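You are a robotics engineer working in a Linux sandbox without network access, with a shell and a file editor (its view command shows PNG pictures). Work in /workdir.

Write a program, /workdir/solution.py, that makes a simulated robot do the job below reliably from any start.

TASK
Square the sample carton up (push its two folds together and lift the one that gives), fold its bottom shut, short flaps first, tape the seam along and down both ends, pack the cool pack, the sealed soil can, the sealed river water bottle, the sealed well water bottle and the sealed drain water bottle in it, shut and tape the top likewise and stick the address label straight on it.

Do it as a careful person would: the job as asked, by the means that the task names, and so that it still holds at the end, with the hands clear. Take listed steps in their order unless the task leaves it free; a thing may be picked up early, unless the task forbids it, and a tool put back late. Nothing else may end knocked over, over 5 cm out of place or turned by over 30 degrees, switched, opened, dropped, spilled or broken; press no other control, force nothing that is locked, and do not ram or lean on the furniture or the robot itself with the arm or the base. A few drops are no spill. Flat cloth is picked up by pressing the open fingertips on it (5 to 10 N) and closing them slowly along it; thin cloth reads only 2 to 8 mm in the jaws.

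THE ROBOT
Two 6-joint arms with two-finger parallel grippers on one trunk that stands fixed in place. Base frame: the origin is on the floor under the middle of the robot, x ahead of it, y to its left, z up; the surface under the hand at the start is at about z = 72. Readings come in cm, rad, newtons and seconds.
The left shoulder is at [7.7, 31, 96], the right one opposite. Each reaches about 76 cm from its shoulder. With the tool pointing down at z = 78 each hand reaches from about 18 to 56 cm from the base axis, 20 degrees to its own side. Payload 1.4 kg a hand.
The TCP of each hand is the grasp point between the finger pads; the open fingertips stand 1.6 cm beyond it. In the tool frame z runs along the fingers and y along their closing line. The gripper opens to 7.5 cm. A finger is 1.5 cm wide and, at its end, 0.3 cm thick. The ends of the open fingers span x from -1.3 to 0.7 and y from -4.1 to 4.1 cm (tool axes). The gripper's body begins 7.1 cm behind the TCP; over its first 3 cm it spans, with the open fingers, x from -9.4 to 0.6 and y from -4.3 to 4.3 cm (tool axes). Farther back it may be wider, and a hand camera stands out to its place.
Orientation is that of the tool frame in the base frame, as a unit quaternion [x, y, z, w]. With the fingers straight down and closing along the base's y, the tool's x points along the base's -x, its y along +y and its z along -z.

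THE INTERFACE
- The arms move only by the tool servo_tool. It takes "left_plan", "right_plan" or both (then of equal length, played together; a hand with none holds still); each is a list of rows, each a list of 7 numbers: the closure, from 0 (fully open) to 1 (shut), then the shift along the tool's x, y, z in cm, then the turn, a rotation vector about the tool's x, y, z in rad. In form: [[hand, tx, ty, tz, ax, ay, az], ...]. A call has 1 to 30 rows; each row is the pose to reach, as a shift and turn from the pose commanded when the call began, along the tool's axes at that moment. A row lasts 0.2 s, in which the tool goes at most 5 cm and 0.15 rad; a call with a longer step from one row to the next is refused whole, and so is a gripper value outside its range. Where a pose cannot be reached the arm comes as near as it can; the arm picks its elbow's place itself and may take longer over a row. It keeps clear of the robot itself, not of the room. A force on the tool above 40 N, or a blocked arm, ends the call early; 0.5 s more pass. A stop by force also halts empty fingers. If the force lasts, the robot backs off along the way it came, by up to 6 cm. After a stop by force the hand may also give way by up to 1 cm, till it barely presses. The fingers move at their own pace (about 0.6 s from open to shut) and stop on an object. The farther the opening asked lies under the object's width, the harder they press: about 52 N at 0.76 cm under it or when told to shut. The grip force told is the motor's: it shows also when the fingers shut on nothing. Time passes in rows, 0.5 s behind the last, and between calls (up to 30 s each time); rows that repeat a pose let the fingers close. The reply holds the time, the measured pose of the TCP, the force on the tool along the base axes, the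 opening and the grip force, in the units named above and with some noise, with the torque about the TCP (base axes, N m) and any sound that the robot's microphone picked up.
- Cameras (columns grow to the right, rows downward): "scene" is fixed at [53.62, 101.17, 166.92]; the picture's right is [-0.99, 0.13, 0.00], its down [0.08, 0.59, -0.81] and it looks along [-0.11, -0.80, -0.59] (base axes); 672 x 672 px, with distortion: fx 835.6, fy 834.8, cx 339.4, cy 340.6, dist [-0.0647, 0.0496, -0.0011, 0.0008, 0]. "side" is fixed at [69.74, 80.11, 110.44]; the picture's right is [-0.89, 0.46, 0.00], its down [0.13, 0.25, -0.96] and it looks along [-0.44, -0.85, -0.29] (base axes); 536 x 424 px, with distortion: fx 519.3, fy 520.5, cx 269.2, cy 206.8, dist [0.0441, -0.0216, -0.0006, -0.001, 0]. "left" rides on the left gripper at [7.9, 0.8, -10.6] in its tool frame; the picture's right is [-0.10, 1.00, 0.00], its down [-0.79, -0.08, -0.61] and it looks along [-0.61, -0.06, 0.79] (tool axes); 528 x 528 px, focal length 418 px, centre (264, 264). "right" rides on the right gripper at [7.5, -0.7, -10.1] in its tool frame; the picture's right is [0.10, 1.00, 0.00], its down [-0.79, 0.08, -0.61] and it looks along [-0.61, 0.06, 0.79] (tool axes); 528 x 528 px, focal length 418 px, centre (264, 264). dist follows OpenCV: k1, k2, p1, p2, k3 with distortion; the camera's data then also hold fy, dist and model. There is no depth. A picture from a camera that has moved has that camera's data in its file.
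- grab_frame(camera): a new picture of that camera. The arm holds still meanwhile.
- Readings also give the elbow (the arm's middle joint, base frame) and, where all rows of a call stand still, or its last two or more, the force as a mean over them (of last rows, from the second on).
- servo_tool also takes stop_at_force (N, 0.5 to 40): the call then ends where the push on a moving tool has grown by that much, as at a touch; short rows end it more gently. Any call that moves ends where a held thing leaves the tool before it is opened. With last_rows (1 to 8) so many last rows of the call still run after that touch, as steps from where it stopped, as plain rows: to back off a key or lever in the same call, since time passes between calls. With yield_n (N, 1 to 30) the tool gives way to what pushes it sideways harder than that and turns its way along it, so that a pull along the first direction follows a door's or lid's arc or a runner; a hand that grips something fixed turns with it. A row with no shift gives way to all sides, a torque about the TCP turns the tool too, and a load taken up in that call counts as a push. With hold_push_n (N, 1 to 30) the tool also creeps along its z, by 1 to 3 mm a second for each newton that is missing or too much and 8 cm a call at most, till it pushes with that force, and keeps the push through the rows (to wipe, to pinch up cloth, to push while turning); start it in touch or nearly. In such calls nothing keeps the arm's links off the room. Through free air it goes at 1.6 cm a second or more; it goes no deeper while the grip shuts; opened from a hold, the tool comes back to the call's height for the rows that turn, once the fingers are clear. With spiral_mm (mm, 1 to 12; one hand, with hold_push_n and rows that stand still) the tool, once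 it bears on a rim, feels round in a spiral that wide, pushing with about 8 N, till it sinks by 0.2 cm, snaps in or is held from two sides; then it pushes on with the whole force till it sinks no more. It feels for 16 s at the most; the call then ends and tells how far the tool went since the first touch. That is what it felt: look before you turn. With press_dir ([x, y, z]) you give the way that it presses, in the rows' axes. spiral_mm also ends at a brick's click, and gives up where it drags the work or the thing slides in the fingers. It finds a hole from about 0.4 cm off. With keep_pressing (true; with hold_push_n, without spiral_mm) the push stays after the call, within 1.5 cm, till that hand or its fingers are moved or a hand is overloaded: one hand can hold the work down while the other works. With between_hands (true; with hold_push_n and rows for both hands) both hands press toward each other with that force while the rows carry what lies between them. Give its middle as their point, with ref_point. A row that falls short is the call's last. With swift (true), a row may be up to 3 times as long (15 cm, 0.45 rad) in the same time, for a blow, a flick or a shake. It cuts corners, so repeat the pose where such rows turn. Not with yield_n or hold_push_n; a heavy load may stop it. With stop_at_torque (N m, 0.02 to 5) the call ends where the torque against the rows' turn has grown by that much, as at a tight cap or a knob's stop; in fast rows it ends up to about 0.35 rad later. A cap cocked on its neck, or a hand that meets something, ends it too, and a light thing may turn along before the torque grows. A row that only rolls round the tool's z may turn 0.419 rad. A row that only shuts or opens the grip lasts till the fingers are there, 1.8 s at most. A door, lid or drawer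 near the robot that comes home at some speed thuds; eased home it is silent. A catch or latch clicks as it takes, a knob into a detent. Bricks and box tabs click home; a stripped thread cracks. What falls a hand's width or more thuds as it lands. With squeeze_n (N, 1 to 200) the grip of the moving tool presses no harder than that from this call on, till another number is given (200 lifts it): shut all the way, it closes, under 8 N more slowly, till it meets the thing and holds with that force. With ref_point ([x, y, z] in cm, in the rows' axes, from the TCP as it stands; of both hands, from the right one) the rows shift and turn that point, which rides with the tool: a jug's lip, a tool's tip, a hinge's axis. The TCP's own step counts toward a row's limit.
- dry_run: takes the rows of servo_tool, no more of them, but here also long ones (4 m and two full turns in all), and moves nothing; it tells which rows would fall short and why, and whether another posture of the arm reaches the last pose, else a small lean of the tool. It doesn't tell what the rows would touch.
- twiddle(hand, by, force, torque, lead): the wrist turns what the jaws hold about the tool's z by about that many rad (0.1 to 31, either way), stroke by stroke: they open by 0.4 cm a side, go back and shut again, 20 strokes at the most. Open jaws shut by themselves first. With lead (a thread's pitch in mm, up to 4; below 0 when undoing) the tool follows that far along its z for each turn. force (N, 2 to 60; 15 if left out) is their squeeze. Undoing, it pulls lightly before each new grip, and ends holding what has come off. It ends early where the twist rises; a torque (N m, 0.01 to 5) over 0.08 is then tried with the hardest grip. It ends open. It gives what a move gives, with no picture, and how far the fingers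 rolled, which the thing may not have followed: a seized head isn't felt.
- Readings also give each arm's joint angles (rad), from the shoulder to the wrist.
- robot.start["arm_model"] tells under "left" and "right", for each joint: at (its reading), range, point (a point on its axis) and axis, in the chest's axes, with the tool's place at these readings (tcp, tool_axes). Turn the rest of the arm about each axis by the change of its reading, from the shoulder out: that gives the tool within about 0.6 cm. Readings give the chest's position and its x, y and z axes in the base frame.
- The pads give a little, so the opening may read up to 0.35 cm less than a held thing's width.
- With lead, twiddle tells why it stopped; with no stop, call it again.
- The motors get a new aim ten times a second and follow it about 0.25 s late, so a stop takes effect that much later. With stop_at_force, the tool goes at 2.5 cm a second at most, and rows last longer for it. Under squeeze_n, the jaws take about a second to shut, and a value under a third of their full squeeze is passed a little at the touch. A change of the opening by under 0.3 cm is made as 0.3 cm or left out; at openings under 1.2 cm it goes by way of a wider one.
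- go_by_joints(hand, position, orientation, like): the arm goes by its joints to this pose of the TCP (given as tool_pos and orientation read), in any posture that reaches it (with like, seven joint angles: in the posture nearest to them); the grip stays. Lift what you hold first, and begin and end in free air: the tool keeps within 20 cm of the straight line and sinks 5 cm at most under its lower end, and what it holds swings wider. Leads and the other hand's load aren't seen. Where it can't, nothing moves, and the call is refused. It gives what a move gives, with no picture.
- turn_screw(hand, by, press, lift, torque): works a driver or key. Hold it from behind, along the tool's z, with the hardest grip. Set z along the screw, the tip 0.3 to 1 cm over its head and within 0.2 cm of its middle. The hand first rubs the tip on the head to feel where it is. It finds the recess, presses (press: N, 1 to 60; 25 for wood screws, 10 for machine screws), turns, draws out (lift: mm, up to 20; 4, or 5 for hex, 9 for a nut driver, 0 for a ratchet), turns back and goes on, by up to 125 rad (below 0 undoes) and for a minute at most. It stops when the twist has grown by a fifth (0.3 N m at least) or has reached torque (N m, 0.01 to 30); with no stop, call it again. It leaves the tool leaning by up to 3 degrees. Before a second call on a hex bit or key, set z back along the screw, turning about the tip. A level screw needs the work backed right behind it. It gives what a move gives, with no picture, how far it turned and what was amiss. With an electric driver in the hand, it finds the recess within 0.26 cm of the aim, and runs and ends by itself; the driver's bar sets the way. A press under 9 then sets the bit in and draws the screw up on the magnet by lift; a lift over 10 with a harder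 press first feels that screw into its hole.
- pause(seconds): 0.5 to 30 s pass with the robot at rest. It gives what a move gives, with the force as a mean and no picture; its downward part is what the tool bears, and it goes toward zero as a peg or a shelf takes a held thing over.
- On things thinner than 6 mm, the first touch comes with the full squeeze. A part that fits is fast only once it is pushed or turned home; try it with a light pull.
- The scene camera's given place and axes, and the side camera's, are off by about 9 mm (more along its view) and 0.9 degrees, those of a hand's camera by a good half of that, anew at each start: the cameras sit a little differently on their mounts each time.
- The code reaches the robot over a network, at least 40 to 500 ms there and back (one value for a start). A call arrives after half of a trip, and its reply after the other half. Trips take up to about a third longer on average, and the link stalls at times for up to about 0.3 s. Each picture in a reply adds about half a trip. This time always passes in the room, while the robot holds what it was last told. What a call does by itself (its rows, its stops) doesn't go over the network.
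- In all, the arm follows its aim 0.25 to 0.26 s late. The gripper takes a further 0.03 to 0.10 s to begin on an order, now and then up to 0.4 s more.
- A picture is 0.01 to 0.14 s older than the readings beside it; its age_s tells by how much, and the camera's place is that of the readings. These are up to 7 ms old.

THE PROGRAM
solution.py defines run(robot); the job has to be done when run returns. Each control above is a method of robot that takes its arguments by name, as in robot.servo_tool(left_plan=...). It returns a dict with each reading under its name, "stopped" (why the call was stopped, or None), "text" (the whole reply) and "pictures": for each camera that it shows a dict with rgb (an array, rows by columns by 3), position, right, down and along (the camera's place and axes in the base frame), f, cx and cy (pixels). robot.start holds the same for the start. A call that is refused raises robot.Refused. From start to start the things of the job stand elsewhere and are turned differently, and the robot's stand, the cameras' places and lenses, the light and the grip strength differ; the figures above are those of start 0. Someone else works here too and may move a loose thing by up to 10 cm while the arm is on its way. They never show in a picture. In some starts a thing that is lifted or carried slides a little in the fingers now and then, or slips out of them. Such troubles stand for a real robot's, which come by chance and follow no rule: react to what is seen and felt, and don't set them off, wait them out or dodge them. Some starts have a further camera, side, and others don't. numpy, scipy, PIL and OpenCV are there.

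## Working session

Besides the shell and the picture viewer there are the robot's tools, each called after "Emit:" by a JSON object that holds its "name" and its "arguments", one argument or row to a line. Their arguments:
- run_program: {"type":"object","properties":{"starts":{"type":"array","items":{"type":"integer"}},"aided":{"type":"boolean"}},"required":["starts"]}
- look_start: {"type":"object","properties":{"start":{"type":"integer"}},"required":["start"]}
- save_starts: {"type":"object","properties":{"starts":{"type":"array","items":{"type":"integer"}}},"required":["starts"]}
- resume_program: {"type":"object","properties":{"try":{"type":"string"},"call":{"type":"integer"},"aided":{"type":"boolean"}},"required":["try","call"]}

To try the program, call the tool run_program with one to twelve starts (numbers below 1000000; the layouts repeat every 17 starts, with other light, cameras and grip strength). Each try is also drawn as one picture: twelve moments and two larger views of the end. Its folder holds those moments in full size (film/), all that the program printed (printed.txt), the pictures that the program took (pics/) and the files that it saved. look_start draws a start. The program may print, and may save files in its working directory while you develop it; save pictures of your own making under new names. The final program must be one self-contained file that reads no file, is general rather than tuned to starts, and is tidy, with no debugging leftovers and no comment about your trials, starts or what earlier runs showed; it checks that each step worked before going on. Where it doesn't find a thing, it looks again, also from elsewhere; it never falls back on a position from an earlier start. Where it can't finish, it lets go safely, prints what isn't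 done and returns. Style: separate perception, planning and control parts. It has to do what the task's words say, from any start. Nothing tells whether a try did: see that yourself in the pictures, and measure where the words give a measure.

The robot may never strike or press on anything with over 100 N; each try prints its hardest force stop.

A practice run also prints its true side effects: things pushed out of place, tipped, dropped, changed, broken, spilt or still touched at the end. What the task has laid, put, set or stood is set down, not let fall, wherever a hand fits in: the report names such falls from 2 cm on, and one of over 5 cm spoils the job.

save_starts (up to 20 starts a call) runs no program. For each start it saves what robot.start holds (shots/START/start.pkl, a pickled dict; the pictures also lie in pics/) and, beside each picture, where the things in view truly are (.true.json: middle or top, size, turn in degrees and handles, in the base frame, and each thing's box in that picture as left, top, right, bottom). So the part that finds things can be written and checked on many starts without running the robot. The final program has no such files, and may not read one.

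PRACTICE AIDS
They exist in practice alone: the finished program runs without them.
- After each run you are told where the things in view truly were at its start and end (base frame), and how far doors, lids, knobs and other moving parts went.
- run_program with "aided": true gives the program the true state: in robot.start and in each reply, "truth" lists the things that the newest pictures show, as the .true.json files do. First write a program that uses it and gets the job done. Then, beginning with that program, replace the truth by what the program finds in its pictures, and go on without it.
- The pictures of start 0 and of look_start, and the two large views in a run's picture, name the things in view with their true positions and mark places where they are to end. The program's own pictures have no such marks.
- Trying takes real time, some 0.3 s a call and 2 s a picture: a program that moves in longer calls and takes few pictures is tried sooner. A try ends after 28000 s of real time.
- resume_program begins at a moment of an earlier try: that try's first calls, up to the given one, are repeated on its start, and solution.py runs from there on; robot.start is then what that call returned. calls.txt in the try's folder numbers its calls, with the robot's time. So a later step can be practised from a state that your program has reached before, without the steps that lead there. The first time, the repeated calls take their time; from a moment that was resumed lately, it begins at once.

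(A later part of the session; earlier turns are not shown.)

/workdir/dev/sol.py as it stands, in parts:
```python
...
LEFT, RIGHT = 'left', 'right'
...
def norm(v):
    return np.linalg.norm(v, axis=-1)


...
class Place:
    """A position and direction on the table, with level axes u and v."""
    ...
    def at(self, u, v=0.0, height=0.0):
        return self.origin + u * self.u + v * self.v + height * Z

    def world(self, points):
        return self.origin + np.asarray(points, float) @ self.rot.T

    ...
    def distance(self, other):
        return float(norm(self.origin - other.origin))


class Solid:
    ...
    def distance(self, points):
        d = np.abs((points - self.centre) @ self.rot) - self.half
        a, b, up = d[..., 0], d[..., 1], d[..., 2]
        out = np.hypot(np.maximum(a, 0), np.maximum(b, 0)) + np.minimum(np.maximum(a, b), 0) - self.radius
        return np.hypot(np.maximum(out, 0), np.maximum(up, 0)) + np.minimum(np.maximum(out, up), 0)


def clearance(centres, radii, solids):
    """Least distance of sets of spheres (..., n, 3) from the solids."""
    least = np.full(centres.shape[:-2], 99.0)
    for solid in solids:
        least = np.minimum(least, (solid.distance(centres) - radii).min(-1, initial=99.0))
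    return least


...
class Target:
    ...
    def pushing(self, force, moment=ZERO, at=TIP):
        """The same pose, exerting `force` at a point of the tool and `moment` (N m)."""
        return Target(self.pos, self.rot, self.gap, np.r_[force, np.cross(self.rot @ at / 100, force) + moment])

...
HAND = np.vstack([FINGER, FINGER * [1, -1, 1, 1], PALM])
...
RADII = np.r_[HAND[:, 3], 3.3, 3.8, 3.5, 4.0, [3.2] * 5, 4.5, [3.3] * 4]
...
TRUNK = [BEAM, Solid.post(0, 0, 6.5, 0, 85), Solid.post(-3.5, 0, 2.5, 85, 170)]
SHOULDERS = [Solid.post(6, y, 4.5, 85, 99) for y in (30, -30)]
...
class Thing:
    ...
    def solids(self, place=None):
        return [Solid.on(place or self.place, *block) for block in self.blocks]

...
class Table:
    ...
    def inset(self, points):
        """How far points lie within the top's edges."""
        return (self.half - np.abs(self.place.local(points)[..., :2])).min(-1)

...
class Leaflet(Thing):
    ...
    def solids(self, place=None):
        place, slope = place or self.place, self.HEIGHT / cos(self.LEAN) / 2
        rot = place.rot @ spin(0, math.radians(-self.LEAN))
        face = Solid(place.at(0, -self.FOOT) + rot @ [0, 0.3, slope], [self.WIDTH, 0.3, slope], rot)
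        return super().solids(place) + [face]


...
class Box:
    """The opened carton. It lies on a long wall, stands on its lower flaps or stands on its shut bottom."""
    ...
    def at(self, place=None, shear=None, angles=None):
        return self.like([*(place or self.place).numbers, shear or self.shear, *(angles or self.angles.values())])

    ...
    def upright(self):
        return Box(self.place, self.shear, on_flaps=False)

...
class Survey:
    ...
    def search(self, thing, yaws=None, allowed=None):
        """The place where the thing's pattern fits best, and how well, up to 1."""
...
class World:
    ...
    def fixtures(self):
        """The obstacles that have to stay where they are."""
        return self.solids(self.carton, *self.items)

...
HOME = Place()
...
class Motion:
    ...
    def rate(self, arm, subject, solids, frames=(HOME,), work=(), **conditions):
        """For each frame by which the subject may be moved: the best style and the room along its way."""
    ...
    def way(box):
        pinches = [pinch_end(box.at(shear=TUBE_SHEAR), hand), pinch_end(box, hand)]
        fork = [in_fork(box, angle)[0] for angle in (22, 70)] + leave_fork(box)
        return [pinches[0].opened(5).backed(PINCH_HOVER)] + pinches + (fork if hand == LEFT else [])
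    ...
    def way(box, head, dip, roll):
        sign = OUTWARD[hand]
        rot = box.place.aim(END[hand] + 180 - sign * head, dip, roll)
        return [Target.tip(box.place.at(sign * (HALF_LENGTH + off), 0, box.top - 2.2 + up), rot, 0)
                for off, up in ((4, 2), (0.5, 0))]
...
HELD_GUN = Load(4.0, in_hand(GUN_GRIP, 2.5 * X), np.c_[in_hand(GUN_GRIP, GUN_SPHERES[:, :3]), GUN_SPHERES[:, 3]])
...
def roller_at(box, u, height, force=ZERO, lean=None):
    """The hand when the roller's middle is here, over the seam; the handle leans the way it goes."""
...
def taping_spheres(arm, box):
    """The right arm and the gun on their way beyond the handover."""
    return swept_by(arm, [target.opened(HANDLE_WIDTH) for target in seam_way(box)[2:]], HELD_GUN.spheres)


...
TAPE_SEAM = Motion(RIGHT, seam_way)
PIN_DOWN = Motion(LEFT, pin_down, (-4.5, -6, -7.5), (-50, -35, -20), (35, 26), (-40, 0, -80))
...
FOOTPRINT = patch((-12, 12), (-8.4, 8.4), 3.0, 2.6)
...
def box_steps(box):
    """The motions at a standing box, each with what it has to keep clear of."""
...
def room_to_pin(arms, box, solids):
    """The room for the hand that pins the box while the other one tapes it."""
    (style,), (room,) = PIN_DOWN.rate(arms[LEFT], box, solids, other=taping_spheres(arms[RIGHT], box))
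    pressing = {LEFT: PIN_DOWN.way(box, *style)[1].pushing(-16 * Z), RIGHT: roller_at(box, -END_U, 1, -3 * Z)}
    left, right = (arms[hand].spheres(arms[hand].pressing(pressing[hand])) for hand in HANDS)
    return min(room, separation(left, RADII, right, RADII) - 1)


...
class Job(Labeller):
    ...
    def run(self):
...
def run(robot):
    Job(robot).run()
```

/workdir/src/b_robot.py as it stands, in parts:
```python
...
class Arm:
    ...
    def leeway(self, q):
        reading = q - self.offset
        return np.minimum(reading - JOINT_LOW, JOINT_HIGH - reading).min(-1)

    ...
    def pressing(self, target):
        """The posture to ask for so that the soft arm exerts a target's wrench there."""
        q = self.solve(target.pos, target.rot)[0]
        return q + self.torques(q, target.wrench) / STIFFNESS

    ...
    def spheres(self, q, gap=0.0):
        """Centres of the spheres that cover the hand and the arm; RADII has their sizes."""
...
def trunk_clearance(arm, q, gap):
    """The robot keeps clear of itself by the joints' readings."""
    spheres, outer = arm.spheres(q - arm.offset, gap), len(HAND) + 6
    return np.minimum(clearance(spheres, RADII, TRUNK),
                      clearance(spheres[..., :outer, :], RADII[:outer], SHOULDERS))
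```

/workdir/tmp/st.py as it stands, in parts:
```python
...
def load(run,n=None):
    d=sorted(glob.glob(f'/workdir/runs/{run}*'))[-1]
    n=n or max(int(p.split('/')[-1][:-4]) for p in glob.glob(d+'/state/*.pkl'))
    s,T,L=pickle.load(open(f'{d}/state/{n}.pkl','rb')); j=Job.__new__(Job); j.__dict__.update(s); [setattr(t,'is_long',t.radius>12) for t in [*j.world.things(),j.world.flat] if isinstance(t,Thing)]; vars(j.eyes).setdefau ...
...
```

```bash
cd /workdir; grep -n "^F \|checkpoint\|Setback\|STOP\|   box  " runs/143_start109/log.txt | cut -c1-170 | tail -42; dev/show PIN_DOWN pin_down taping_spheres tape_seam_way TAPE_SEAM hold_force 2>/dev/null; sed -n '/^def roller_at/,/^# Label/p' src/f_motions.py | tail -n +9 | head -50; sed -n '/^class Motion/,/^[a-zA-Z#]/p' src/f_motions.py
```

```text
39:F [ 44.5 -10.  -81. ] W [ 40. -12. -60.] gun [ 35.5 -34.9 -55.9] [ 44.8 -27.   11.2]
41:== checkpoint 60 2 make room  cpu=51 t=178
81:   box  [ 44.4  -2.2 -85.1  51.9   0.3  -0.    2.5   1.4] err [-0.3 -0.7 -2.1  1.7  0.3 -0.   2.5  1.4] 0.66
83:== checkpoint 99 3 square the carton up  cpu=2 t=265
98:   box  [ 36.7  -8.5 -79.4  49.5  -2.9   9.7   3.    0.8] err [ 0.8 -0.3  0.6  4.1 -2.1  8.2  2.6  0.8] 0.74
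100:== checkpoint 113 4 stand it up  cpu=1 t=299
149:   box  [ 39.  -12.4 -57.2  87.3   1.8   3.4  66.   -1.9] err [ 0.7  0.4 -0.2  0.6  1.8  2.2 -7.5 -0.5] 0.94
179:   box  [ 39.2 -13.2 -59.6  88.5  74.5   2.9  77.2  -1.6] err [ 0.5  0.   0.4  0.8  nan  4.2  5.4 -0.3] 0.85
181:== checkpoint 167 5 fold the short bottom flaps  cpu=2 t=402
218:   box  [ 39.7 -12.7 -59.4  88.4  88.   30.2  88.1  38.3] err [ 0.6  0.4  0.6 -0.  -0.1  1.2 -0.3  0.7] 1.04
220:   box  [ 39.6 -12.7 -59.5  87.6  87.8  30.3  87.4  41. ] err [ 0.5  0.4  0.5 -0.8 -0.3  1.3 -1.   3.4] 1.03
222:== checkpoint 197 6 fold the long bottom flaps  cpu=1 t=478
246:   box  [ 39.4 -12.8 -58.5  87.9  90.3  92.5  89.8  93.9] err [ 0.4  0.3 -0.5  0.7  0.3  2.2 -0.2  3.6] 0.84
309:   box  [ 39.9 -13.5 -58.2  89.9  90.   90.2  90.   90.3] err [ 0.3 -0.2 -2.2  1.8  0.  -0.1  0.   0.1] 0.58
315:== checkpoint 298 7 tape the bottom  cpu=6 t=721
330:   box  [ 41.7 -11.6 -59.9  93.4   0.6  -0.1  -0.8   2.8] err [ 0.4 -0.8  0.1  5.7  0.6 -0.1 -0.8  2.8] 0.76
343:   box  [ 40.3 -11.7 -60.6  92.5   7.1   1.3  -3.6   1.5] err [ 0.4 -0.1  0.4  0.6  6.6  2.  -3.2  0.3] 0.85
345:== checkpoint 327 8 turn the box over  cpu=2 t=788
483:   box  [ 40.3 -11.5 -60.8  92.3   4.4   1.4  -1.1   5.7] err [ 0.4  0.1  0.2  0.4  3.9  2.1 -0.7  5.1] 0.97
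485:== checkpoint 477 9 pack the samples  cpu=20 t=1157
514:   box  [ 39.9 -11.9 -60.1  92.6   9.    6.3  54.6   7.8] err [ 0.  -0.3  0.9  0.6  8.5  7.  -2.3  7.2] 0.81
542:   box  [ 40.3 -11.7 -61.   92.7  55.7   0.9  55.4   1.9] err [ 0.5 -0.1 -0.   1.2  nan  1.6 -1.5  1.3] 0.88
544:== checkpoint 516 10 fold the short top flaps  cpu=2 t=1234
581:   box  [ 40.4 -14.7 -62.9  91.4  88.   30.2  88.2  26.4] err [ 0.3 -0.3  0.1  1.6  nan  3.5  4.   1. ] 0.72
583:   box  [ 40.3 -14.2 -62.9  89.3  88.   29.9  88.5  23.5] err [ 0.2  0.2  0.1 -0.6  nan  3.2  4.3 -1.9] 0.72
585:== checkpoint 546 11 fold the long top flaps  cpu=1 t=1309
596:   box  [ 40.  -12.1 -58.8  90.3  88.   28.2  88.5  24. ] err [ 0.3 -0.3  0.2  0.3  nan  2.2  4.4 -1.4] 0.88
606:Setback while trying to tape the top: a long flap does not shut
624:   box  [ 38.2 -11.6 -53.4  90.2  89.8  35.6  90.8  51.6] err [ 0.4 -0.1  0.6 -0.1  3.2  4.3  4.2  7.4] 0.9
636:   box  [ 38.2 -11.1 -54.2  90.7  90.   90.1  89.9  91.7] err [ 0.4  0.3 -0.2  0.4  0.  -0.2 -0.1  1.4] 1.06
671:#638 roll:3248 R 24,13,90 e0.4,-0.6,-0.1 a1 g2.2 F0,0,-8 | roller -9.1,0.2,0.7 STOP the arm cannot go there
672:Setback while trying to tape the top: the arm cannot go there
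693:   box  [ 38.1 -11.1 -53.7  90.8  90.2  98.   86.4  91.3] err [ 0.3  0.4  0.3  0.5  0.3  7.8 -3.5  1.1] 0.97
705:   box  [ 38.  -11.  -53.6  92.5  89.9  90.   89.9  90.9] err [ 0.2  0.4  0.4  2.2  nan -0.2 -0.1  0.6] 0.99
740:#717 roll:3248 R 24,13,90 e0.3,-0.6,-0.2 a1 g2.2 F0,0,-8 | roller -9.2,0.2,0.7 STOP the arm cannot go there
741:Setback while trying to tape the top: the arm cannot go there
759:   box  [ 38.1 -11.2 -54.1  90.9  91.1  97.6  87.2  96.3] err [ 0.2  0.3 -0.1  0.9  1.2  7.4 -2.7  6.1] 0.92
770:   box  [ 38.2 -11.8 -53.7  92.   90.   90.3  90.1  90.4] err [ 0.3 -0.3  0.3  2.   nan  0.1  0.1  0.1] 0.93
807:#794 roll:3248 R 23,13,90 e0.8,-1.0,-0.1 a0 g2.2 F0,0,-6 | roller -9.6,0.4,0.7 STOP the arm cannot go there
808:Setback while trying to tape the top: the arm cannot go there
810:== checkpoint 794 11 tape the top FAILED cpu=10 t=1878
853:== checkpoint 844 end t=1980
# f_motions.py
def taping_spheres(arm, box):
    """The right arm and the gun on their way beyond the handover."""
    return swept_by(arm, [target.opened(HANDLE_WIDTH) for target in seam_way(box)[2:]], HELD_GUN.spheres)
# f_motions.py
def pin_down(box, u, head, dip, roll):
    return [Target.tip(box.place.at(u, 5.8, box.top + height), box.place.aim(head, dip, roll), 0) for height in (4, 0)]
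# m_fold.py
def hold_force(box):
    """What keeps the flaps shut and the box in its place; a packed box helps with its weight."""
    return 16.0 if box.on_flaps else 12.5

def seam_way(box):
    return [roller_at(box, *stop) for stop in (
        (ROLLER_U + 3, -TAPE_DOWN), (ROLLER_U, 4), (HANDOVER_U, 1), (-2, 1), (-7, 1), (-ROLLER_U, 1),
        (-ROLLER_U, -2), (-ROLLER_U, -TAPE_DOWN), (-ROLLER_U - 1, -TAPE_DOWN, ZERO, CUT_LEAN))]


def taping_spheres(arm, box):
    """The right arm and the gun on their way beyond the handover."""
    return swept_by(arm, [target.opened(HANDLE_WIDTH) for target in seam_way(box)[2:]], HELD_GUN.spheres)


def pin_down(box, u, head, dip, roll):
    return [Target.tip(box.place.at(u, 5.8, box.top + height), box.place.aim(head, dip, roll), 0) for height in (4, 0)]


TAPE_SEAM = Motion(RIGHT, seam_way)
PIN_DOWN = Motion(LEFT, pin_down, (-4.5, -6, -7.5), (-50, -35, -20), (35, 26), (-40, 0, -80))

# Turning over. The box is taken between a fingertip on each end wall, beside its centre of mass, and swings onto
# its far wall. From there it is raised by a flap.

SWING = (-4.0, 11.85), (0.0, 17.7), (1.2, 12.35)                    # the fingertips' way, as (v, height)


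def after_swing(place):
    return Box(place.moved(v=SWING[-1][0] + 1.3), 90, lying=True, on_flaps=False)


def pivot(place, hand, v, height, head, dip, roll):
    sign = OUTWARD[hand]
    rot = place.aim(END[hand] + 180 - sign * head, dip, sign * roll)
    return Target.tip(place.at(sign * (END_U + 0.3), v, height), rot, 0)


def turning_way(hand):
    return lambda box, *style: [pivot(box.place, hand, *stop, *style).shifted(OUTWARD[hand] * off * box.place.u)
                                for stop, off in zip(SWING, (3, 0, 0))]


def swing_of(box):
    """The space that the box takes while it is turned over."""
    return [Solid.on(box.place, (-END_U, END_U), (-15, 14), (0, 30))]


TURN_OVER = {hand: Motion(hand, turning_way(hand), (0, 20, 35, 50, 65), (22, 30, 45, 55), (0, 30, 60, 90, -60))
             for hand in HANDS}

# Labelling. The left hand holds the label's free end between an upper and a lower finger.
class Motion:
    """A step of one hand. way(subject, *style) gives its targets; the styles come best first.

    An awkward style counts as having less room, so it is used only where no other will do.
    """

    def __init__(self, hand, way, *choices, awkward=lambda *style: False):
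        self.hand, self.way, self.styles = hand, way, list(itertools.product(*choices))
        self.awkward = np.array([awkward(*style) for style in self.styles])

    def rate(self, arm, subject, solids, frames=(HOME,), work=(), **conditions):
        """For each frame by which the subject may be moved: the best style and the room along its way."""
        ways = [self.way(subject, *style) for style in self.styles]
        pos, rot, gap = (np.array([[getattr(target, part) for target in way] for way in ways])
                         for part in ('pos', 'rot', 'gap'))
        rooms = np.full((len(frames), len(ways)), 1.5 + room_at_work(pos, rot, gap, work).min(-1) if work else 9.0)
        fit = rooms[0] > min(1.5, rooms.max() - 0.5) if work else rooms[0] > 0
        origins = np.array([frame.origin for frame in frames])[:, None, None]
        axes = np.array([frame.rot for frame in frames])[:, None, None]
        for batch in np.array_split(np.arange(len(frames)), min(len(frames), 1 + len(frames) * pos.size // 30000)):
            poses = origins[batch] + apply(axes[batch], pos[fit] - HOME.origin), axes[batch] @ rot[fit]
            cells = np.ix_(batch, fit)
            rooms[cells] = np.minimum(rooms[cells], ease(arm, *poses, gap[fit], solids, **conditions).min(-1))
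        rooms = np.where(self.awkward, np.minimum(rooms, np.clip(0.4 * rooms, 0, 1)), rooms)
        best = (np.minimum(rooms, 3) - 0.3 * np.linspace(0, 1, len(ways)) - 99 * ~fit).argmax(-1)
        return [self.styles[index] for index in best], rooms[np.arange(len(frames)), best]

    def sweep(self, subject, style):
        """The spheres of the hand along its way."""
        centres = np.vstack([hand_spheres(target.pos, target.rot, target.gap) for target in self.way(subject, *style)])
        return np.c_[centres, np.resize(HAND[:, 3], len(centres))]


def swept_by(arm, way, held=NO_SPHERES):
```

```bash
cd /workdir; sed -n 586,672p runs/143_start109/log.txt | cut -c1-150 | awk 'NR<24 || NR>66'; cat > tmp/p1.py <<'EOF'
from st import *
j,T=load('143_start109',546); w=j.world; arms=j.arms
for numbers in ([40,-12,-60],[40,-12.1,-58.8],[38.2,-11.1,-54.2],[39.4,-12.8,-58.5],[42,-14,-58],[42,-12,-54]):
    box=w.carton.at(Place(*numbers),angles=[90]*4); w.carton=box
    S=w.solids(box,*w.items)
    (style,), (room,) = PIN_DOWN.rate(arms[LEFT], box, S, other=taping_spheres(arms[RIGHT], box))
    L=arms[LEFT].spheres(arms[LEFT].pressing(PIN_DOWN.way(box, *style)[1].pushing(-12.5 * Z))-arms[LEFT].offset)
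    out=[]
    for u in (-4,-7,-9,-10,-11.9,-13):
        q=arms[RIGHT].pressing(roller_at(box,u,1,-7.5*Z)); R=arms[RIGHT].spheres(q-arms[RIGHT].offset,2.2)
        d=norm(L[:,None]-R)-RADII[:,None]-RADII
        out.append((u,round(float(d.min()),1),tuple(int(x) for x in np.unravel_index(d.argmin(),d.shape)),round(float(trunk_clearance(arms[RIGHT],q,2.2)),1),round(float(arms[RIGHT].leeway(q)),2)))
    print(numbers,style,round(room,1),round(room_to_pin(arms,box,S),1),TAPE_SEAM.rate(arms[RIGHT],box,w.solids(box,w.gun,*w.items),held=HELD_GUN.spheres)[1]); print('   ',out)
print(len(HAND),len(RADII))
EOF
cd tmp; python3 p1.py
```

```text
#548 approach:2490 L 33,-0,82 e0.2,-0.0,0.0 a0 g0.0 
#549 approach:2490 R 47,-28,82 e-0.0,0.1,0.1 a0 g0.0 
   T [47.4, -10.7, 77.2] yaw -63 tilt 90 | Rw=90
#550 centre_box:3437 L 35,-3,80 e-0.0,0.0,-0.1 a1 g0.0 | R 46,-25,80 e-0.1,-0.1,-0.2 a0 g0.0 
#551 centre_box:3438 L 35,-3,80 e0.2,-0.1,0.1 a0 g0.0 F2,-4,0 | R 46,-25,80 e-0.1,-0.0,-0.2 a0 g0.0 F-2,4,0 
#552 centre_box:3442 L 34,-1,80 e0.0,0.3,-0.5 a1 g0.0 F2,-3,0 | R 46,-23,80 e-0.1,0.4,0.0 a0 g0.0 F-3,6,0 
   T [46.7, -7.6, 77.2] yaw -59 tilt 90 |
#553 centre_box:3443 L 32,2,82 e0.1,0.1,-0.1 a0 g0.0 | R 48,-26,82 e0.1,0.1,0.2 a1 g0.0 
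#555 look_at:2536 R 25,-11,110 e-0.1,0.1,0.1 a1 g7.5 
#556 look_at:2536 R 25,-11,110 e-0.1,0.1,0.1 a1 g7.5 
   box  [ 40.  -12.1 -58.8  90.3  88.   28.2  88.5  24. ] err [ 0.3 -0.3  0.2  0.3  nan  2.2  4.4 -1.4] 0.88
#559 look_at:2536 R 39,-33,98 e0.0,-0.0,-0.1 a0 g7.5 
#560 look_at:2536 R 39,-33,98 e0.0,-0.1,-0.1 a0 g7.5 
   find tape gun [ 45.5 -36.6  39.5] err [0.7 0.4 0.5] [0.84, 0.6]
#562 park:2480 L 37,51,111 e0.1,0.0,0.0 a0 g0.0 
#563 approach:2490 L 42,-6,95 e-0.1,-0.1,0.1 a0 g5.6 
#564 approach:2490 R 36,-18,93 e0.1,-0.1,0.1 a0 g0.0 
#568 shut_longs:3137 L 42,-6,90 e0.0,-0.2,0.1 a0 g5.6 | R 36,-18,88 e-0.1,-0.1,-0.0 a1 g0.0 
#569 shut_longs:3138 L 36,-7,83 e3.6,-0.1,1.9 a8 g5.6 F-0,-0,-7 | R 40,-16,83 e-0.8,0.3,0.0 a2 g0.0 F0,0,-7 
   T [46.5, -7.7, 77.2] yaw -59 tilt 90 | Bt=87 Ft=59 Lt=90 Rt=90
Setback while trying to tape the top: a long flap does not shut
#571 let_go:3585 L 36,-7,83 e3.5,-0.1,1.9 a8 g5.6 | R 40,-16,83 e-0.1,0.5,0.3 a2 g0.0 
   T [46.5, -7.7, 77.2] yaw -59 tilt 90 | Bt=84 Ft=57
#618 roll:3248 R 45,-16,102 e0.0,0.0,-0.0 a0 g2.2 F-0,1,-8 | roller 8.1,0.3,0.5 
#619 roll:3248 R 44,-15,102 e0.1,-0.0,-0.0 a0 g2.2 F-0,1,-8 | roller 6.6,0.1,0.6  heard: rip
#620 roll:3248 R 43,-14,102 e0.0,-0.1,0.0 a1 g2.2 F-0,1,-8 | roller 5.2,-0.1,0.6  heard: rip
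#621 roll:3248 R 42,-13,102 e0.0,-0.1,-0.0 a1 g2.2 F-0,1,-8 | roller 3.7,-0.0,0.5  heard: rip
#622 roll:3248 R 42,-13,102 e0.0,-0.0,0.1 a1 g2.2 F0,0,-10 | roller 3.7,0.0,0.6 
#623 tape_seam:3330 L 40,-4,84 e0.3,0.1,0.1 a1 g0.0 
#624 tape_seam:3330 L 40,-4,84 e0.3,0.1,0.1 a1 g0.0 
#625 tape_seam:3331 L 40,-4,82 e0.2,-0.1,1.1 a2 g0.0 F0,0,-3 
#626 bear_down:788 L 40,-4,82 e0.1,-0.1,1.1 a1 g0.0 F0,0,-12 
#627 roll:3248 R 42,-13,102 e-0.0,-0.0,0.0 a1 g2.2 F0,0,-8 | roller 3.6,-0.0,0.6 
#628 roll:3248 R 40,-10,102 e0.0,-0.3,-0.0 a1 g2.2 F0,0,-8 | roller 2.8,-0.3,0.6 
#629 roll:3248 R 38,-7,102 e0.1,-0.4,-0.2 a2 g2.2 F0,0,-8 | roller 1.8,-0.2,0.6  heard: rip
#630 roll:3248 R 36,-4,101 e0.2,-0.7,-0.3 a3 g2.2 F0,0,-8 | roller 0.9,-0.3,0.6 
#631 roll:3248 R 34,-1,100 e0.2,-0.7,-0.4 a3 g2.2 F0,0,-8 | roller -0.4,-0.3,0.6  heard: rip
#632 roll:3248 R 32,2,98 e0.1,-0.7,-0.5 a3 g2.2 F0,0,-8 | roller -1.9,-0.1,0.6  heard: rip
#633 roll:3248 R 30,5,97 e0.2,-0.7,-0.6 a3 g2.2 F0,0,-8 | roller -3.3,-0.0,0.6 
#634 roll:3248 R 28,7,95 e0.2,-0.6,-0.4 a2 g2.2 F0,0,-8 | roller -5.0,0.1,0.6  heard: rip
#635 roll:3248 R 27,10,93 e0.2,-0.5,-0.3 a2 g2.2 F0,0,-8 | roller -6.5,0.2,0.6  heard: rip
#636 roll:3248 R 25,12,91 e0.2,-0.4,-0.3 a2 g2.2 F0,0,-8 | roller -8.0,0.3,0.7  heard: rip
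#638 roll:3248 R 24,13,90 e0.4,-0.6,-0.1 a1 g2.2 F0,0,-8 | roller -9.1,0.2,0.7 STOP the arm cannot go there
Setback while trying to tape the top: the arm cannot go there
[40, -12, -60] (-4.5, -35, 26, -40) 2.7 2.7 [-0.7]
    [(-4, 8.4, (52, 27), 7.4, 0.49), (-7, 8.0, (57, 36), 3.3, 0.43), (-9, 7.2, (58, 36), 0.1, 0.33), (-10, 6.5, (58, 36), -0.2, 0.32), (-11.9, 5.2, (58, 36), -0.4, 0.29), (-13, 4.6, (58, 36), -0.5, 0.28)]
[40, -12.1, -58.8] (-4.5, -35, 26, -40) 2.7 2.7 [-0.9]
    [(-4, 8.7, (49, 0), 7.4, 0.46), (-7, 8.4, (57, 27), 3.2, 0.44), (-9, 7.6, (58, 36), 0.0, 0.34), (-10, 6.9, (58, 36), -0.2, 0.32), (-11.9, 5.7, (58, 36), -0.4, 0.3), (-13, 5.0, (58, 29), -0.4, 0.29)]
[38.2, -11.1, -54.2] (-4.5, -50, 26, -40) 2.9 2.9 [-1.]
    [(-4, 10.8, (55, 27), 6.5, 0.39), (-7, 8.2, (57, 27), 2.6, 0.44), (-9, 7.5, (58, 27), -0.1, 0.33), (-10, 6.9, (58, 27), -0.1, 0.32), (-11.9, 5.6, (59, 27), -0.2, 0.29), (-13, 4.7, (59, 27), -0.3, 0.28)]
[39.4, -12.8, -58.5] (-4.5, -35, 26, -40) 2.7 2.7 [-1.]
    [(-4, 8.6, (49, 0), 7.1, 0.42), (-7, 8.6, (49, 15), 3.0, 0.43), (-9, 8.0, (58, 36), -0.1, 0.33), (-10, 7.3, (58, 36), -0.2, 0.31), (-11.9, 6.0, (58, 29), -0.3, 0.29), (-13, 5.4, (58, 29), -0.3, 0.28)]
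[42, -14, -58] (-4.5, -35, 26, -40) 2.7 2.7 [-0.1]
    [(-4, 8.8, (52, 27), 8.3, 0.39), (-7, 8.6, (49, 15), 4.3, 0.5), (-9, 8.8, (57, 29), 1.3, 0.36), (-10, 8.2, (58, 36), 0.9, 0.38), (-11.9, 6.8, (58, 36), 0.1, 0.35), (-13, 6.0, (58, 36), -0.2, 0.34)]
[42, -12, -54] (-4.5, -35, 26, -40) 2.7 2.7 [-0.9]
    [(-4, 9.2, (49, 0), 8.0, 0.39), (-7, 8.7, (49, 15), 3.8, 0.53), (-9, 9.1, (45, 0), 0.6, 0.34), (-10, 8.6, (58, 29), 0.2, 0.36), (-11.9, 7.2, (58, 29), -0.2, 0.38), (-13, 6.5, (58, 29), -0.3, 0.37)]
46 60
```

```bash
cd /workdir; cat > tmp/p2.py <<'EOF'
from st import *
import re
names=['beam','post','mast','shL','shR']
for d in sorted(glob.glob('/workdir/runs/14[123]_*')):
    log=open(d+'/log.txt').read(); run=d.split('/')[-1]
    ns=[int(x) for x in re.findall(r'checkpoint (\d+) (?:7 tape the bottom|12 tape the top|11 tape the top FAILED|6 tape the bottom FAILED) +cpu',log)]
    out=[]
    for n in ns:
        j,T=load(run,n); w=j.world; arm=j.arms[RIGHT]; box=w.carton
        if box is w.flat: continue
        best=(9,)
        for u,h,f,*l in ((-7,1,-7.5*Z),(-9,1,-7.5*Z),(-11,1,-7.5*Z),(-13,1,-6*Z),(-13.1,-2.3,6*X),(-13.1,-4.7,6*X)):
            q=arm.pressing(roller_at(box,u,h,f)); R=arm.spheres(q-arm.offset,2.2)
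            for nm,s in zip(names,TRUNK+SHOULDERS):
                c=(s.distance(R)-RADII)[:52 if nm[0]=='s' else 60]
                best=min(best,(round(float(c.min()),1),nm,int(c.argmin()),u,h))
        out.append((box.place.numbers.round().astype(int).tolist(),best))
    if out and min(o[1][0] for o in out)<2.5: print(run[:3]+run[9:],int(run.split('start')[1])%17,j.work.numbers,out,len(re.findall(r'roll:.*cannot go',log)))
EOF
cd tmp; python3 p2.py
```

```text
14168 0 [ 44. -18. -60.] [([43, -19, -50], (3.6, 'mast', 48, -13, 1)), ([44, -18, -60], (2.0, 'beam', 45, -13, 1))] 0
14170 2 [ 42. -12. -60.] [([42, -14, -55], (4.5, 'mast', 49, -13, 1)), ([42, -12, -60], (0.8, 'beam', 45, -13, 1))] 0
14171 3 [ 38. -16. -60.] [([38, -17, -54], (0.4, 'mast', 49, -13, 1)), ([38, -16, -55], (-0.7, 'beam', 45, -11, 1))] 0
14173 5 [ 42. -14. -60.] [([40, -14, -52], (2.2, 'mast', 49, -13, 1)), ([42, -14, -61], (1.2, 'beam', 45, -13, 1))] 0
14175 7 [ 40.  -8. -60.] [([35, -3, -56], (-3.9, 'shL', 38, -13, 1))] 0
14177 9 [ 44. -14. -60.] [([42, -14, -44], (2.1, 'mast', 48, -13, 1)), ([45, -14, -60], (2.9, 'beam', 42, -11, 1))] 0
14180 12 [ 42. -12. -60.] [([43, -12, -54], (4.2, 'mast', 51, -13, 1)), ([42, -13, -61], (1.2, 'beam', 45, -13, 1))] 0
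14181 13 [ 42. -16. -60.] [([41, -17, -53], (3.7, 'mast', 49, -13, 1)), ([42, -16, -61], (1.5, 'beam', 45, -13, 1))] 0
142101 16 [ 40. -20. -60.] [([40, -21, -55], (2.3, 'mast', 48, -13, 1)), ([42, -19, -56], (1.0, 'beam', 32, -13, 1))] 0
14286 1 [ 40. -14. -60.] [([40, -15, -51], (2.8, 'mast', 49, -13, 1)), ([42, -13, -55], (0.3, 'beam', 32, -13, 1))] 0
14288 3 [ 38. -16. -60.] [([37, -17, -54], (-0.4, 'mast', 49, -13, 1)), ([38, -16, -59], (-0.9, 'beam', 45, -11, 1))] 0
14289 4 [ 42. -16. -60.] [([42, -17, -52], (4.0, 'mast', 49, -13, 1)), ([43, -17, -58], (1.3, 'beam', 45, -13, 1))] 0
14291 6 [ 40. -14. -60.] [([40, -16, -53], (2.1, 'mast', 49, -13, 1)), ([40, -14, -59], (-0.1, 'beam', 45, -13, 1))] 0
14292 7 [ 40. -12. -60.] [([40, -13, -57], (3.8, 'mast', 51, -13, 1)), ([42, -12, -62], (0.5, 'beam', 45, -13, 1))] 0
14294 9 [ 42. -18. -60.] [([42, -19, -54], (4.5, 'mast', 49, -13, 1)), ([43, -19, -60], (1.9, 'beam', 45, -13, 1))] 0
14295 10 [ 40. -12. -60.] [([40, -13, -56], (3.9, 'mast', 51, -13, 1)), ([41, -11, -59], (-0.7, 'beam', 45, -13, 1))] 0
14296 11 [ 42. -12. -60.] [([42, -13, -52], (3.1, 'mast', 49, -13, 1)), ([44, -12, -56], (1.8, 'beam', 45, -13, 1))] 0
14299 14 [ 42. -16. -60.] [([41, -17, -52], (3.0, 'mast', 49, -13, 1)), ([42, -16, -59], (0.8, 'beam', 45, -13, 1))] 0
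143103 1 [ 40. -14. -60.] [([40, -15, -54], (3.7, 'mast', 49, -13, 1)), ([41, -13, -55], (0.1, 'beam', 45, -13, 1))] 0
143104 2 [ 42. -18. -60.] [([42, -20, -54], (4.3, 'mast', 49, -13, 1)), ([43, -18, -59], (1.1, 'beam', 45, -13, 1))] 0
143106 4 [ 42. -16. -60.] [([43, -17, -52], (4.4, 'mast', 49, -13, 1)), ([42, -16, -59], (0.7, 'beam', 45, -13, 1))] 0
143107 5 [ 40. -14. -60.] [([40, -14, -54], (2.9, 'mast', 49, -13, 1)), ([41, -14, -64], (1.0, 'beam', 45, -13, 1))] 0
143109 7 [ 40. -12. -60.] [([40, -14, -58], (4.2, 'mast', 51, -13, 1)), ([38, -12, -54], (-0.1, 'beam', 45, -11, 1))] 3
143110 8 [ 42. -16. -60.] [([41, -18, -54], (3.6, 'mast', 49, -13, 1)), ([42, -15, -59], (0.6, 'beam', 45, -13, 1))] 0
143114 12 [ 40.  -8. -52.] [([39, -8, -47], (-0.1, 'mast', 50, -13, 1))] 0
143115 13 [ 40. -16. -60.] [([38, -16, -56], (2.2, 'mast', 49, -13, 1)), ([41, -17, -58], (0.3, 'beam', 45, -13, 1))] 0
143117 15 [ 42. -18. -60.] [([41, -19, -56], (4.2, 'mast', 49, -13, 1)), ([43, -17, -55], (1.4, 'beam', 45, -13, 1))] 0
```

```bash
cd /workdir; sed -i 's/c=(s.distance(R)-RADII)\[:52 if nm\[0\]==.s. else 60\]/c=(s.distance(R)-RADII+9*np.isin(np.arange(60),(43,44,45)))[:52 if nm[0]=="s" else 60]/' tmp/p2.py; sed -i 's/<2.5: print/<1.2: print/' tmp/p2.py; cd tmp; python3 p2.py; cat ../src/c_control.py | sed -n 1,150p
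```

```text
14171 3 [ 38. -16. -60.] [([38, -17, -54], (0.4, 'mast', 49, -13, 1)), ([38, -16, -55], (-0.4, 'beam', 13, -13.1, -2.3))] 0
14175 7 [ 40.  -8. -60.] [([35, -3, -56], (-3.9, 'shL', 38, -13, 1))] 0
142101 16 [ 40. -20. -60.] [([40, -21, -55], (2.3, 'mast', 48, -13, 1)), ([42, -19, -56], (1.0, 'beam', 32, -13, 1))] 0
14286 1 [ 40. -14. -60.] [([40, -15, -51], (2.8, 'mast', 49, -13, 1)), ([42, -13, -55], (0.3, 'beam', 32, -13, 1))] 0
14288 3 [ 38. -16. -60.] [([37, -17, -54], (-0.4, 'mast', 49, -13, 1)), ([38, -16, -59], (-0.4, 'beam', 32, -13.1, -2.3))] 0
14291 6 [ 40. -14. -60.] [([40, -16, -53], (2.1, 'mast', 49, -13, 1)), ([40, -14, -59], (-0.0, 'beam', 32, -13, 1))] 0
14295 10 [ 40. -12. -60.] [([40, -13, -56], (3.9, 'mast', 51, -13, 1)), ([41, -11, -59], (0.3, 'beam', 32, -13, 1))] 0
143103 1 [ 40. -14. -60.] [([40, -15, -54], (3.7, 'mast', 49, -13, 1)), ([41, -13, -55], (0.1, 'beam', 32, -13, 1))] 0
143109 7 [ 40. -12. -60.] [([40, -14, -58], (4.2, 'mast', 51, -13, 1)), ([38, -12, -54], (-0.0, 'beam', 32, -11, 1))] 3
143114 12 [ 40.  -8. -52.] [([39, -8, -47], (-0.1, 'mast', 50, -13, 1))] 0
143115 13 [ 40. -16. -60.] [([38, -16, -56], (2.2, 'mast', 49, -13, 1)), ([41, -17, -58], (1.1, 'beam', 35, -13, 1))] 0
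# =====================================================================================================
# Control
# =====================================================================================================

CREEP = 0.25                             # cm in a row: slow enough to touch hard things gently
NO_SPHERES = np.zeros((0, 4))


class Stopped(Setback):
    """The robot ended a move early."""


class Load:
    """What a hand holds: its weight, its centre and covering spheres, in the tool frame."""

    def __init__(self, weight=0.0, centre=ZERO, spheres=NO_SPHERES):
        self.weight, self.centre, self.spheres = weight, centre, spheres

    def wrench(self, rot):
        force = self.weight * Z + 0 * rot[..., 0]
        return np.concatenate([force, np.cross(rot @ self.centre / 100, force)], -1)


class Hands:
    """Moves both hands to true poses, allowing for the arms' offsets, softness and friction."""

    ROW_SHIFT, ROW_TURN, CALL_ROWS = 4.5, 0.14, 30

    def __init__(self, robot):
        self.robot, self.reading = robot, robot.start
        self.arms = {hand: Arm(hand) for hand in HANDS}
        self.loads = {hand: Load() for hand in HANDS}
        self.drag = {hand: np.zeros(6) for hand in HANDS}       # -1..1: which way each joint last moved
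        self.droop = {hand: np.zeros(6) for hand in HANDS}      # how far the joints rest off their command
        self.command = {hand: self.read_pose(hand) for hand in HANDS}
        self.targets = {hand: Target(*self.command[hand], FULL_GAP) for hand in HANDS}
        self.adrift = set()                                     # hands whose command is not exactly known
        self.sounds = ''

    def call(self, name, **arguments):
        try:
            reply = getattr(self.robot, name)(**arguments)
        except self.robot.Refused as refusal:
            raise Setback(f'{name} was refused: {refusal}') from None
        if 'left_tool_pos' in reply:
            self.reading = reply
        self.sounds += reply['text']
        return reply

    # ---- readings

    def read_pose(self, hand):
        rot = Rotation.from_quat(self.reading[hand + '_orientation']).as_matrix()
        return np.array(self.reading[hand + '_tool_pos'], float), rot

    def read_joints(self, hand):
        return self.arms[hand].solve(*self.read_pose(hand))[0]

    def wrench(self, hand):
        target = self.targets[hand]
        return target.wrench + self.loads[hand].wrench(target.rot)

    def joints(self, hand):
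        q = self.read_joints(hand)
        return q + self.arms[hand].bending(q, self.wrench(hand), self.drag[hand])

    def pose(self, hand):
        """Where the hand truly is."""
        return Target(*self.arms[hand].pose(self.joints(hand)), self.gap(hand))

    def gap(self, hand):
        return float(self.reading[hand + '_finger_gap'])

    def lag(self, hand, offset=TIP):
        """How far a point of the tool has stayed off its target."""
        return self.pose(hand).point(offset) - self.targets[hand].point(offset)

    def spheres(self, hand):
        """Centres and radii that cover an arm and its load."""
        pose, held = self.pose(hand), self.loads[hand].spheres
        centres = self.arms[hand].spheres(self.joints(hand), self.gap(hand))
        return np.vstack([centres, pose.pos + held[:, :3] @ pose.rot.T]), np.r_[WIDE_RADII, held[:, 3]]

    def heard(self, word):
        return word in self.sounds

    # ---- moves

    def adopt(self, hand):
        """Take the present pose as the hand's target."""
        pose = self.pose(hand)
        self.targets[hand] = Target(pose.pos, pose.rot, self.targets[hand].gap)

    def anchor(self, hand):
        """In free air: rows are relative, so after a stop the command is given once as an absolute pose."""
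        if hand in self.adrift:
            pos, rot = self.command[hand]
            with suppress(Setback):
                self.call('go_by_joints', hand=hand, position=pos.tolist(),
                          orientation=Rotation.from_matrix(rot).as_quat().tolist(),
                          like=list(self.reading[hand + '_joint angles']))
                self.adrift.remove(hand)

    def move(self, speed=2.0, turn_rate=7.0, ramp=1.0, rest=1, options=None, **ways):
        """Go straight through each hand's way points, the hands in step.

        speed, turn_rate and ramp bound the cm, degrees and newtons of change in one row.
        """
        ways = {hand: way if isinstance(way, list) else [way] for hand, way in ways.items()}
        now = {hand: self.targets[hand] for hand in ways}
        paths = {hand: [] for hand in ways}
        for index in range(max(map(len, ways.values()))):
            ahead, rows = {}, 1
            for hand, way in ways.items():
                a, b = now[hand], way[min(index, len(way) - 1)]
                if not b.wrench.any() and not self.loads[hand].weight:
                    b = self.arms[hand].within_reach(b)
                ahead[hand] = b if b.gap is not None else b.opened(a.gap)
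                rows = max(rows, norm(b.pos - a.pos) / speed, norm(b.wrench[:3] - a.wrench[:3]) / ramp,
                           math.degrees(norm(to_rotvec(a.rot.T @ b.rot))) / turn_rate)
            rows = math.ceil(rows - 1e-6)
            for hand in ways:
                paths[hand] += [now[hand].toward(ahead[hand], (row + 1) / rows) for row in range(rows)]
            now = ahead
        self.play({hand: path + path[-1:] * rest for hand, path in paths.items()}, options)

    def follow(self, hand, postures, gap, pace=1.0):
        """Go through postures, straight in joint space."""
        arm, path, self.droop[hand] = self.arms[hand], [], np.zeros(6)
        for a, b in zip(postures, postures[1:]):
            line = arm.pose(np.linspace(a, b, 8))[0]
            rows = math.ceil(max(np.abs(b - a).max() / 0.11, norm(np.diff(line, axis=0)).sum() / 3.5, 1) / pace)
            path += [Target(*arm.pose(a + (b - a) * min(1, row / rows)), gap) for row in range(1, rows + 2)]
        self.play({hand: path + path[-1:]})

    def grip(self, hand, gap, rest=2, **options):
        self.play({hand: [self.targets[hand].opened(gap)] * (1 + rest)}, options)

    def bear_down(self, hand, force):
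        """Press down where the hand is, but not so hard that the robot takes the arm's giving for a jam."""
        arm, target = self.arms[hand], self.targets[hand].slack().shifted(self.lag(hand) * (X + Y))
        give = norm(arm.pose(arm.pressing(target.pushing(-Z)))[0] - target.pos)
        for share in (1, 0.85, 0.7):
            with suppress(Stopped):
                return self.move(**{hand: target.pushing(-share * min(force, 9.6 / give) * Z)})
        raise Setback('the hand cannot bear down')

    def relax(self, *hands):
        """Let the hands' push fade."""
        self.move(**{hand: self.targets[hand].slack() for hand in hands})
```

```bash
cd /workdir; cat > tmp/p3.py <<'EOF'
from st import *
import re
for run in sys.argv[1:]:
    d=glob.glob('/workdir/runs/'+run)[0]; log=open(d+'/log.txt').read()
    n=int(re.search(r'checkpoint (\d+) 9 pack',log)[1])
    j,T=load(run,n); w=j.world; arms=j.arms; box=Box(HOME,90).upright(); t0=time.time()
    xs=np.arange(38,51,2); ys=np.arange(-26,-7,2)
    print(run,j.work.numbers,'gun',w.gun.place.numbers)
    for yaw in (-60,-52):
        places=[Place(x,y,yaw) for y in ys for x in xs]
        R={}
        feet=np.array([p.world(FOOTPRINT) for p in places])
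        R['f']=np.minimum(clearance(feet,0.0,w.fixtures())-1,w.table.inset(feet).min(-1))
        for k,(m,c) in zip('s r r h h T o b o b'.split(),box_steps(box)):
            S=w.solids(w.carton,*w.items,*[w.gun]*(m is TAPE_SEAM))
            r=m.rate(arms[m.hand],box,S,places,**c)[1]; R[k]=np.minimum(R.get(k,9),r)
        R['p']=np.array([room_to_pin(arms,box.at(p),w.fixtures()) for p in places])
        A=np.array(list(R.values())); K=list(R)
        print(' yaw',yaw,''.join(f'{x:7d}' for x in xs))
        for a,y in enumerate(ys):
            print(f'{y:8d} '+''.join(f'{A[:,i].min():6.1f}{K[A[:,i].argmin()]}' for i in range(a*len(xs),(a+1)*len(xs))))
    print(time.time()-t0)
EOF
cd tmp; python3 p3.py 143_start109 142_start88 142_start95; cat ../src/m_fold.py | sed -n '/def shut_longs/,$p'
```

```text
143_start109 [ 40. -12. -60.] gun [ 45.6 -36.5  39.9]
 yaw -60      38     40     42     44     46     48     50
     -26   -3.8f  -3.8f  -3.8f  -4.8o  -7.0o  -9.2o -11.6o
     -24   -3.8f  -3.8f  -3.8f  -3.8f  -3.8f  -6.1o  -8.5o
     -22   -3.3f  -3.8f  -3.8f  -3.8f  -3.8f  -3.8f  -5.4o
     -20   -1.8f  -2.6f  -3.6f  -3.8f  -3.8f  -3.8f  -3.8f
     -18   -1.0T  -1.0f  -2.0f  -2.8f  -3.8f  -3.8f  -3.8f
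     -16   -1.0T  -0.6T  -0.3f  -1.3f  -2.2f  -3.2f  -3.1f
     -14   -1.0T  -0.7T   0.1T   0.5f  -0.6f  -1.2f  -1.1f
     -12   -1.0T  -0.7T   0.0T   1.2T   1.3f   0.8f   0.0p
     -10   -1.0T  -0.7T   0.0T   1.2T   2.1p   1.0p   0.0p
      -8   -1.0T  -0.7T   0.0T   1.1p   1.1p   0.6p   0.1p
 yaw -52      38     40     42     44     46     48     50
     -26   -4.8o  -4.2o  -3.8f  -5.7o  -7.8o  -9.9o -12.2o
     -24   -3.8f  -3.8f  -3.8f  -3.8f  -4.5o  -6.7o  -9.0o
     -22   -3.2f  -3.8f  -3.8f  -3.8f  -3.8f  -3.8f  -5.9o
     -20   -1.7f  -2.8f  -3.8f  -3.8f  -3.8f  -3.8f  -3.8f
     -18   -1.5T  -1.4f  -2.5f  -3.7f  -3.8f  -3.8f  -2.9f
     -16   -1.6T  -1.0T  -1.0T  -2.2f  -3.2f  -3.1f  -1.9f
     -14   -1.6T  -1.0T  -1.0T  -0.6f  -1.3f  -1.2f  -0.4f
     -12   -1.0T  -1.0T  -1.1T  -0.4T   0.7T   0.8f   0.3f
     -10   -1.0T  -1.1T  -1.1T  -0.4T   0.7T   1.6T   0.3f
      -8   -1.0T  -1.1T  -1.1T  -0.4T   0.7T   1.6T   0.3f
5.3495707511901855
142_start88 [ 38. -16. -60.] gun [ -1.4 -51.6 351.5]
 yaw -60      38     40     42     44     46     48     50
     -26   -3.5b  -3.6b  -5.4b  -5.7b  -7.9b  -9.2o -11.6o
     -24   -3.6b  -3.2b  -3.7b  -5.0b  -6.3b  -7.5b  -8.8b
     -22   -2.7b  -3.9b  -2.2b  -3.3b  -4.6b  -5.8b  -7.1b
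     -20   -1.4T  -2.5b  -2.3b  -2.2b  -2.9b  -4.2b  -5.4b
     -18   -1.5T  -1.3T  -0.6T  -1.5f  -2.9f  -4.0f  -4.0f
     -16   -1.5T  -1.3T  -0.8f  -2.2f  -3.6f  -4.0f  -4.0f
     -14   -1.5T  -1.3T  -1.6f  -3.0f  -4.0f  -4.0f  -4.0f
     -12   -1.6T  -1.4T  -2.4f  -3.8f  -4.0f  -4.0f  -4.0f
     -10   -1.6T  -1.8f  -3.2f  -4.0f  -4.0f  -4.0f  -4.0f
      -8   -1.6T  -2.1f  -3.6f  -4.0f  -4.0f  -4.0f  -4.0f
 yaw -52      38     40     42     44     46     48     50
     -26   -5.0b  -6.4b  -6.7b  -7.1b  -7.8o  -9.9o -12.2o
     -24   -2.8b  -4.9b  -6.2b  -6.5b  -7.9b  -8.8b  -9.0o
     -22   -2.9b  -3.4b  -4.6b  -5.9b  -6.3b  -7.6b  -9.7b
     -20   -1.9T  -1.9b  -2.9b  -4.2b  -4.8b  -6.1b  -8.1b
     -18   -1.7T  -1.4T  -1.4T  -2.5b  -3.8b  -4.5b  -6.4b
     -16   -1.9T  -1.4T  -1.5T  -2.8f  -4.0f  -4.0f  -4.7b
     -14   -1.9T  -1.5T  -2.5f  -3.9f  -4.0f  -4.0f  -4.0f
     -12   -1.5T  -2.2f  -3.6f  -4.0f  -4.0f  -4.0f  -4.0f
     -10   -1.5T  -2.7f  -4.0f  -4.0f  -4.0f  -4.0f  -4.0f
      -8   -1.6T  -1.6T  -2.8f  -4.0f  -4.0f  -4.0f  -4.0f
5.254983901977539
142_start95 [ 40. -12. -60.] gun [ 21.1 -42.2 416.5]
 yaw -60      38     40     42     44     46     48     50
     -26   -4.2b  -4.7T  -5.9b  -5.7b  -8.6b  -9.2o -11.6o
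     -24   -4.5T  -4.2b  -4.7T  -5.6b  -7.0b  -8.3b  -8.5o
     -22   -3.3b  -4.6T  -4.1T  -4.3b  -5.3b  -6.6b  -7.9b
     -20   -2.8b  -3.5b  -3.7T  -3.7b  -4.3b  -5.0b  -6.3b
     -18   -3.1b  -2.6T  -3.3b  -3.2b  -4.1b  -3.9b  -4.6b
     -16   -1.6b  -2.3T  -1.8b  -3.2b  -3.1b  -3.9b  -3.5b
     -14   -1.1T  -1.1T  -0.4T  -1.7b  -2.2b  -3.3b  -3.6b
     -12   -1.2T  -1.2T  -0.4T  -0.1b  -1.6b  -3.0b  -3.3b
     -10   -1.2T  -1.2T  -0.5T   1.1T  -1.0b  -1.4b  -2.2b
      -8   -1.2T  -1.2T  -0.5T   1.1p   0.8b  -0.7f  -2.3f
 yaw -52      38     40     42     44     46     48     50
     -26   -4.8o  -6.1b  -6.9b  -7.1b  -8.0b  -9.9o -12.2o
     -24   -4.8T  -5.5b  -5.6b  -7.4b  -8.0b  -8.2b  -9.0b
     -22   -3.6b  -4.1b  -5.2b  -6.6b  -7.3b  -8.6b  -8.5b
     -20   -2.5b  -2.9b  -4.1b  -5.0b  -5.8b  -7.2b  -8.8b
     -18   -2.1T  -2.4b  -3.4b  -3.9b  -4.7b  -5.6b  -7.2b
     -16   -1.3T  -1.0T  -3.6b  -3.6b  -3.6b  -4.1b  -5.7b
     -14   -1.3T  -1.1T  -2.9b  -3.4b  -3.3b  -3.4b  -4.0b
     -12   -1.1T  -1.1T  -1.6b  -1.8b  -3.0b  -3.0b  -2.7b
     -10   -1.1T  -1.1T  -1.1T  -0.4T  -1.6b  -2.5b  -2.0f
      -8   -1.1T  -1.1T  -1.1T  -0.4T  -0.3f  -2.2f  -3.3f
6.011794567108154
    def shut_longs(self):
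        """Press both long flaps down; then the left hand alone holds them, a finger on each."""
        hands, box, sides = self.hands, self.world.carton, {LEFT: FAR_SIDE, RIGHT: NEAR_SIDE}
        styles = {hand: self.style(SHUT_LONG[hand], box) for hand in HANDS}

        def on(hand, angle, force=0.0):
            target, push = over_long_flap(box, sides[hand], angle, *styles[hand])
            return target.pushing(force * (push - OUTWARD[hand] * cos(angle) * box.place.u), at=finger(1, target.gap))

        rests = {hand: box.angles[side] for hand, side in sides.items()}
        stops = (0.08, 0.5), (0.38, 3), (0.65, 5.5), (0.84, 6.5), (1, 7)
        self.approach(**{hand: on(hand, max(18, rest - 25)).raised(5) for hand, rest in rests.items()})
        self.confirm_box(*HANDS)
        hands.move(**{hand: on(hand, max(18, rest - 25)) for hand, rest in rests.items()})
        hands.move(0.7 if min(rests.values()) < 70 else CREEP, **{
            hand: [on(hand, rest + share * (89 - rest), force) for share, force in stops]
            for hand, rest in rests.items()})
        if max(norm(hands.lag(hand)) for hand in HANDS) > 2.6:
            raise Setback('a long flap does not shut')
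        hands.bear_down(LEFT, hold_force(box))
        hands.move(1.2, right=[on(RIGHT, 90), on(RIGHT, 90).backed(8)])
        box.angles = dict.fromkeys(SIDES, 90.0)
```

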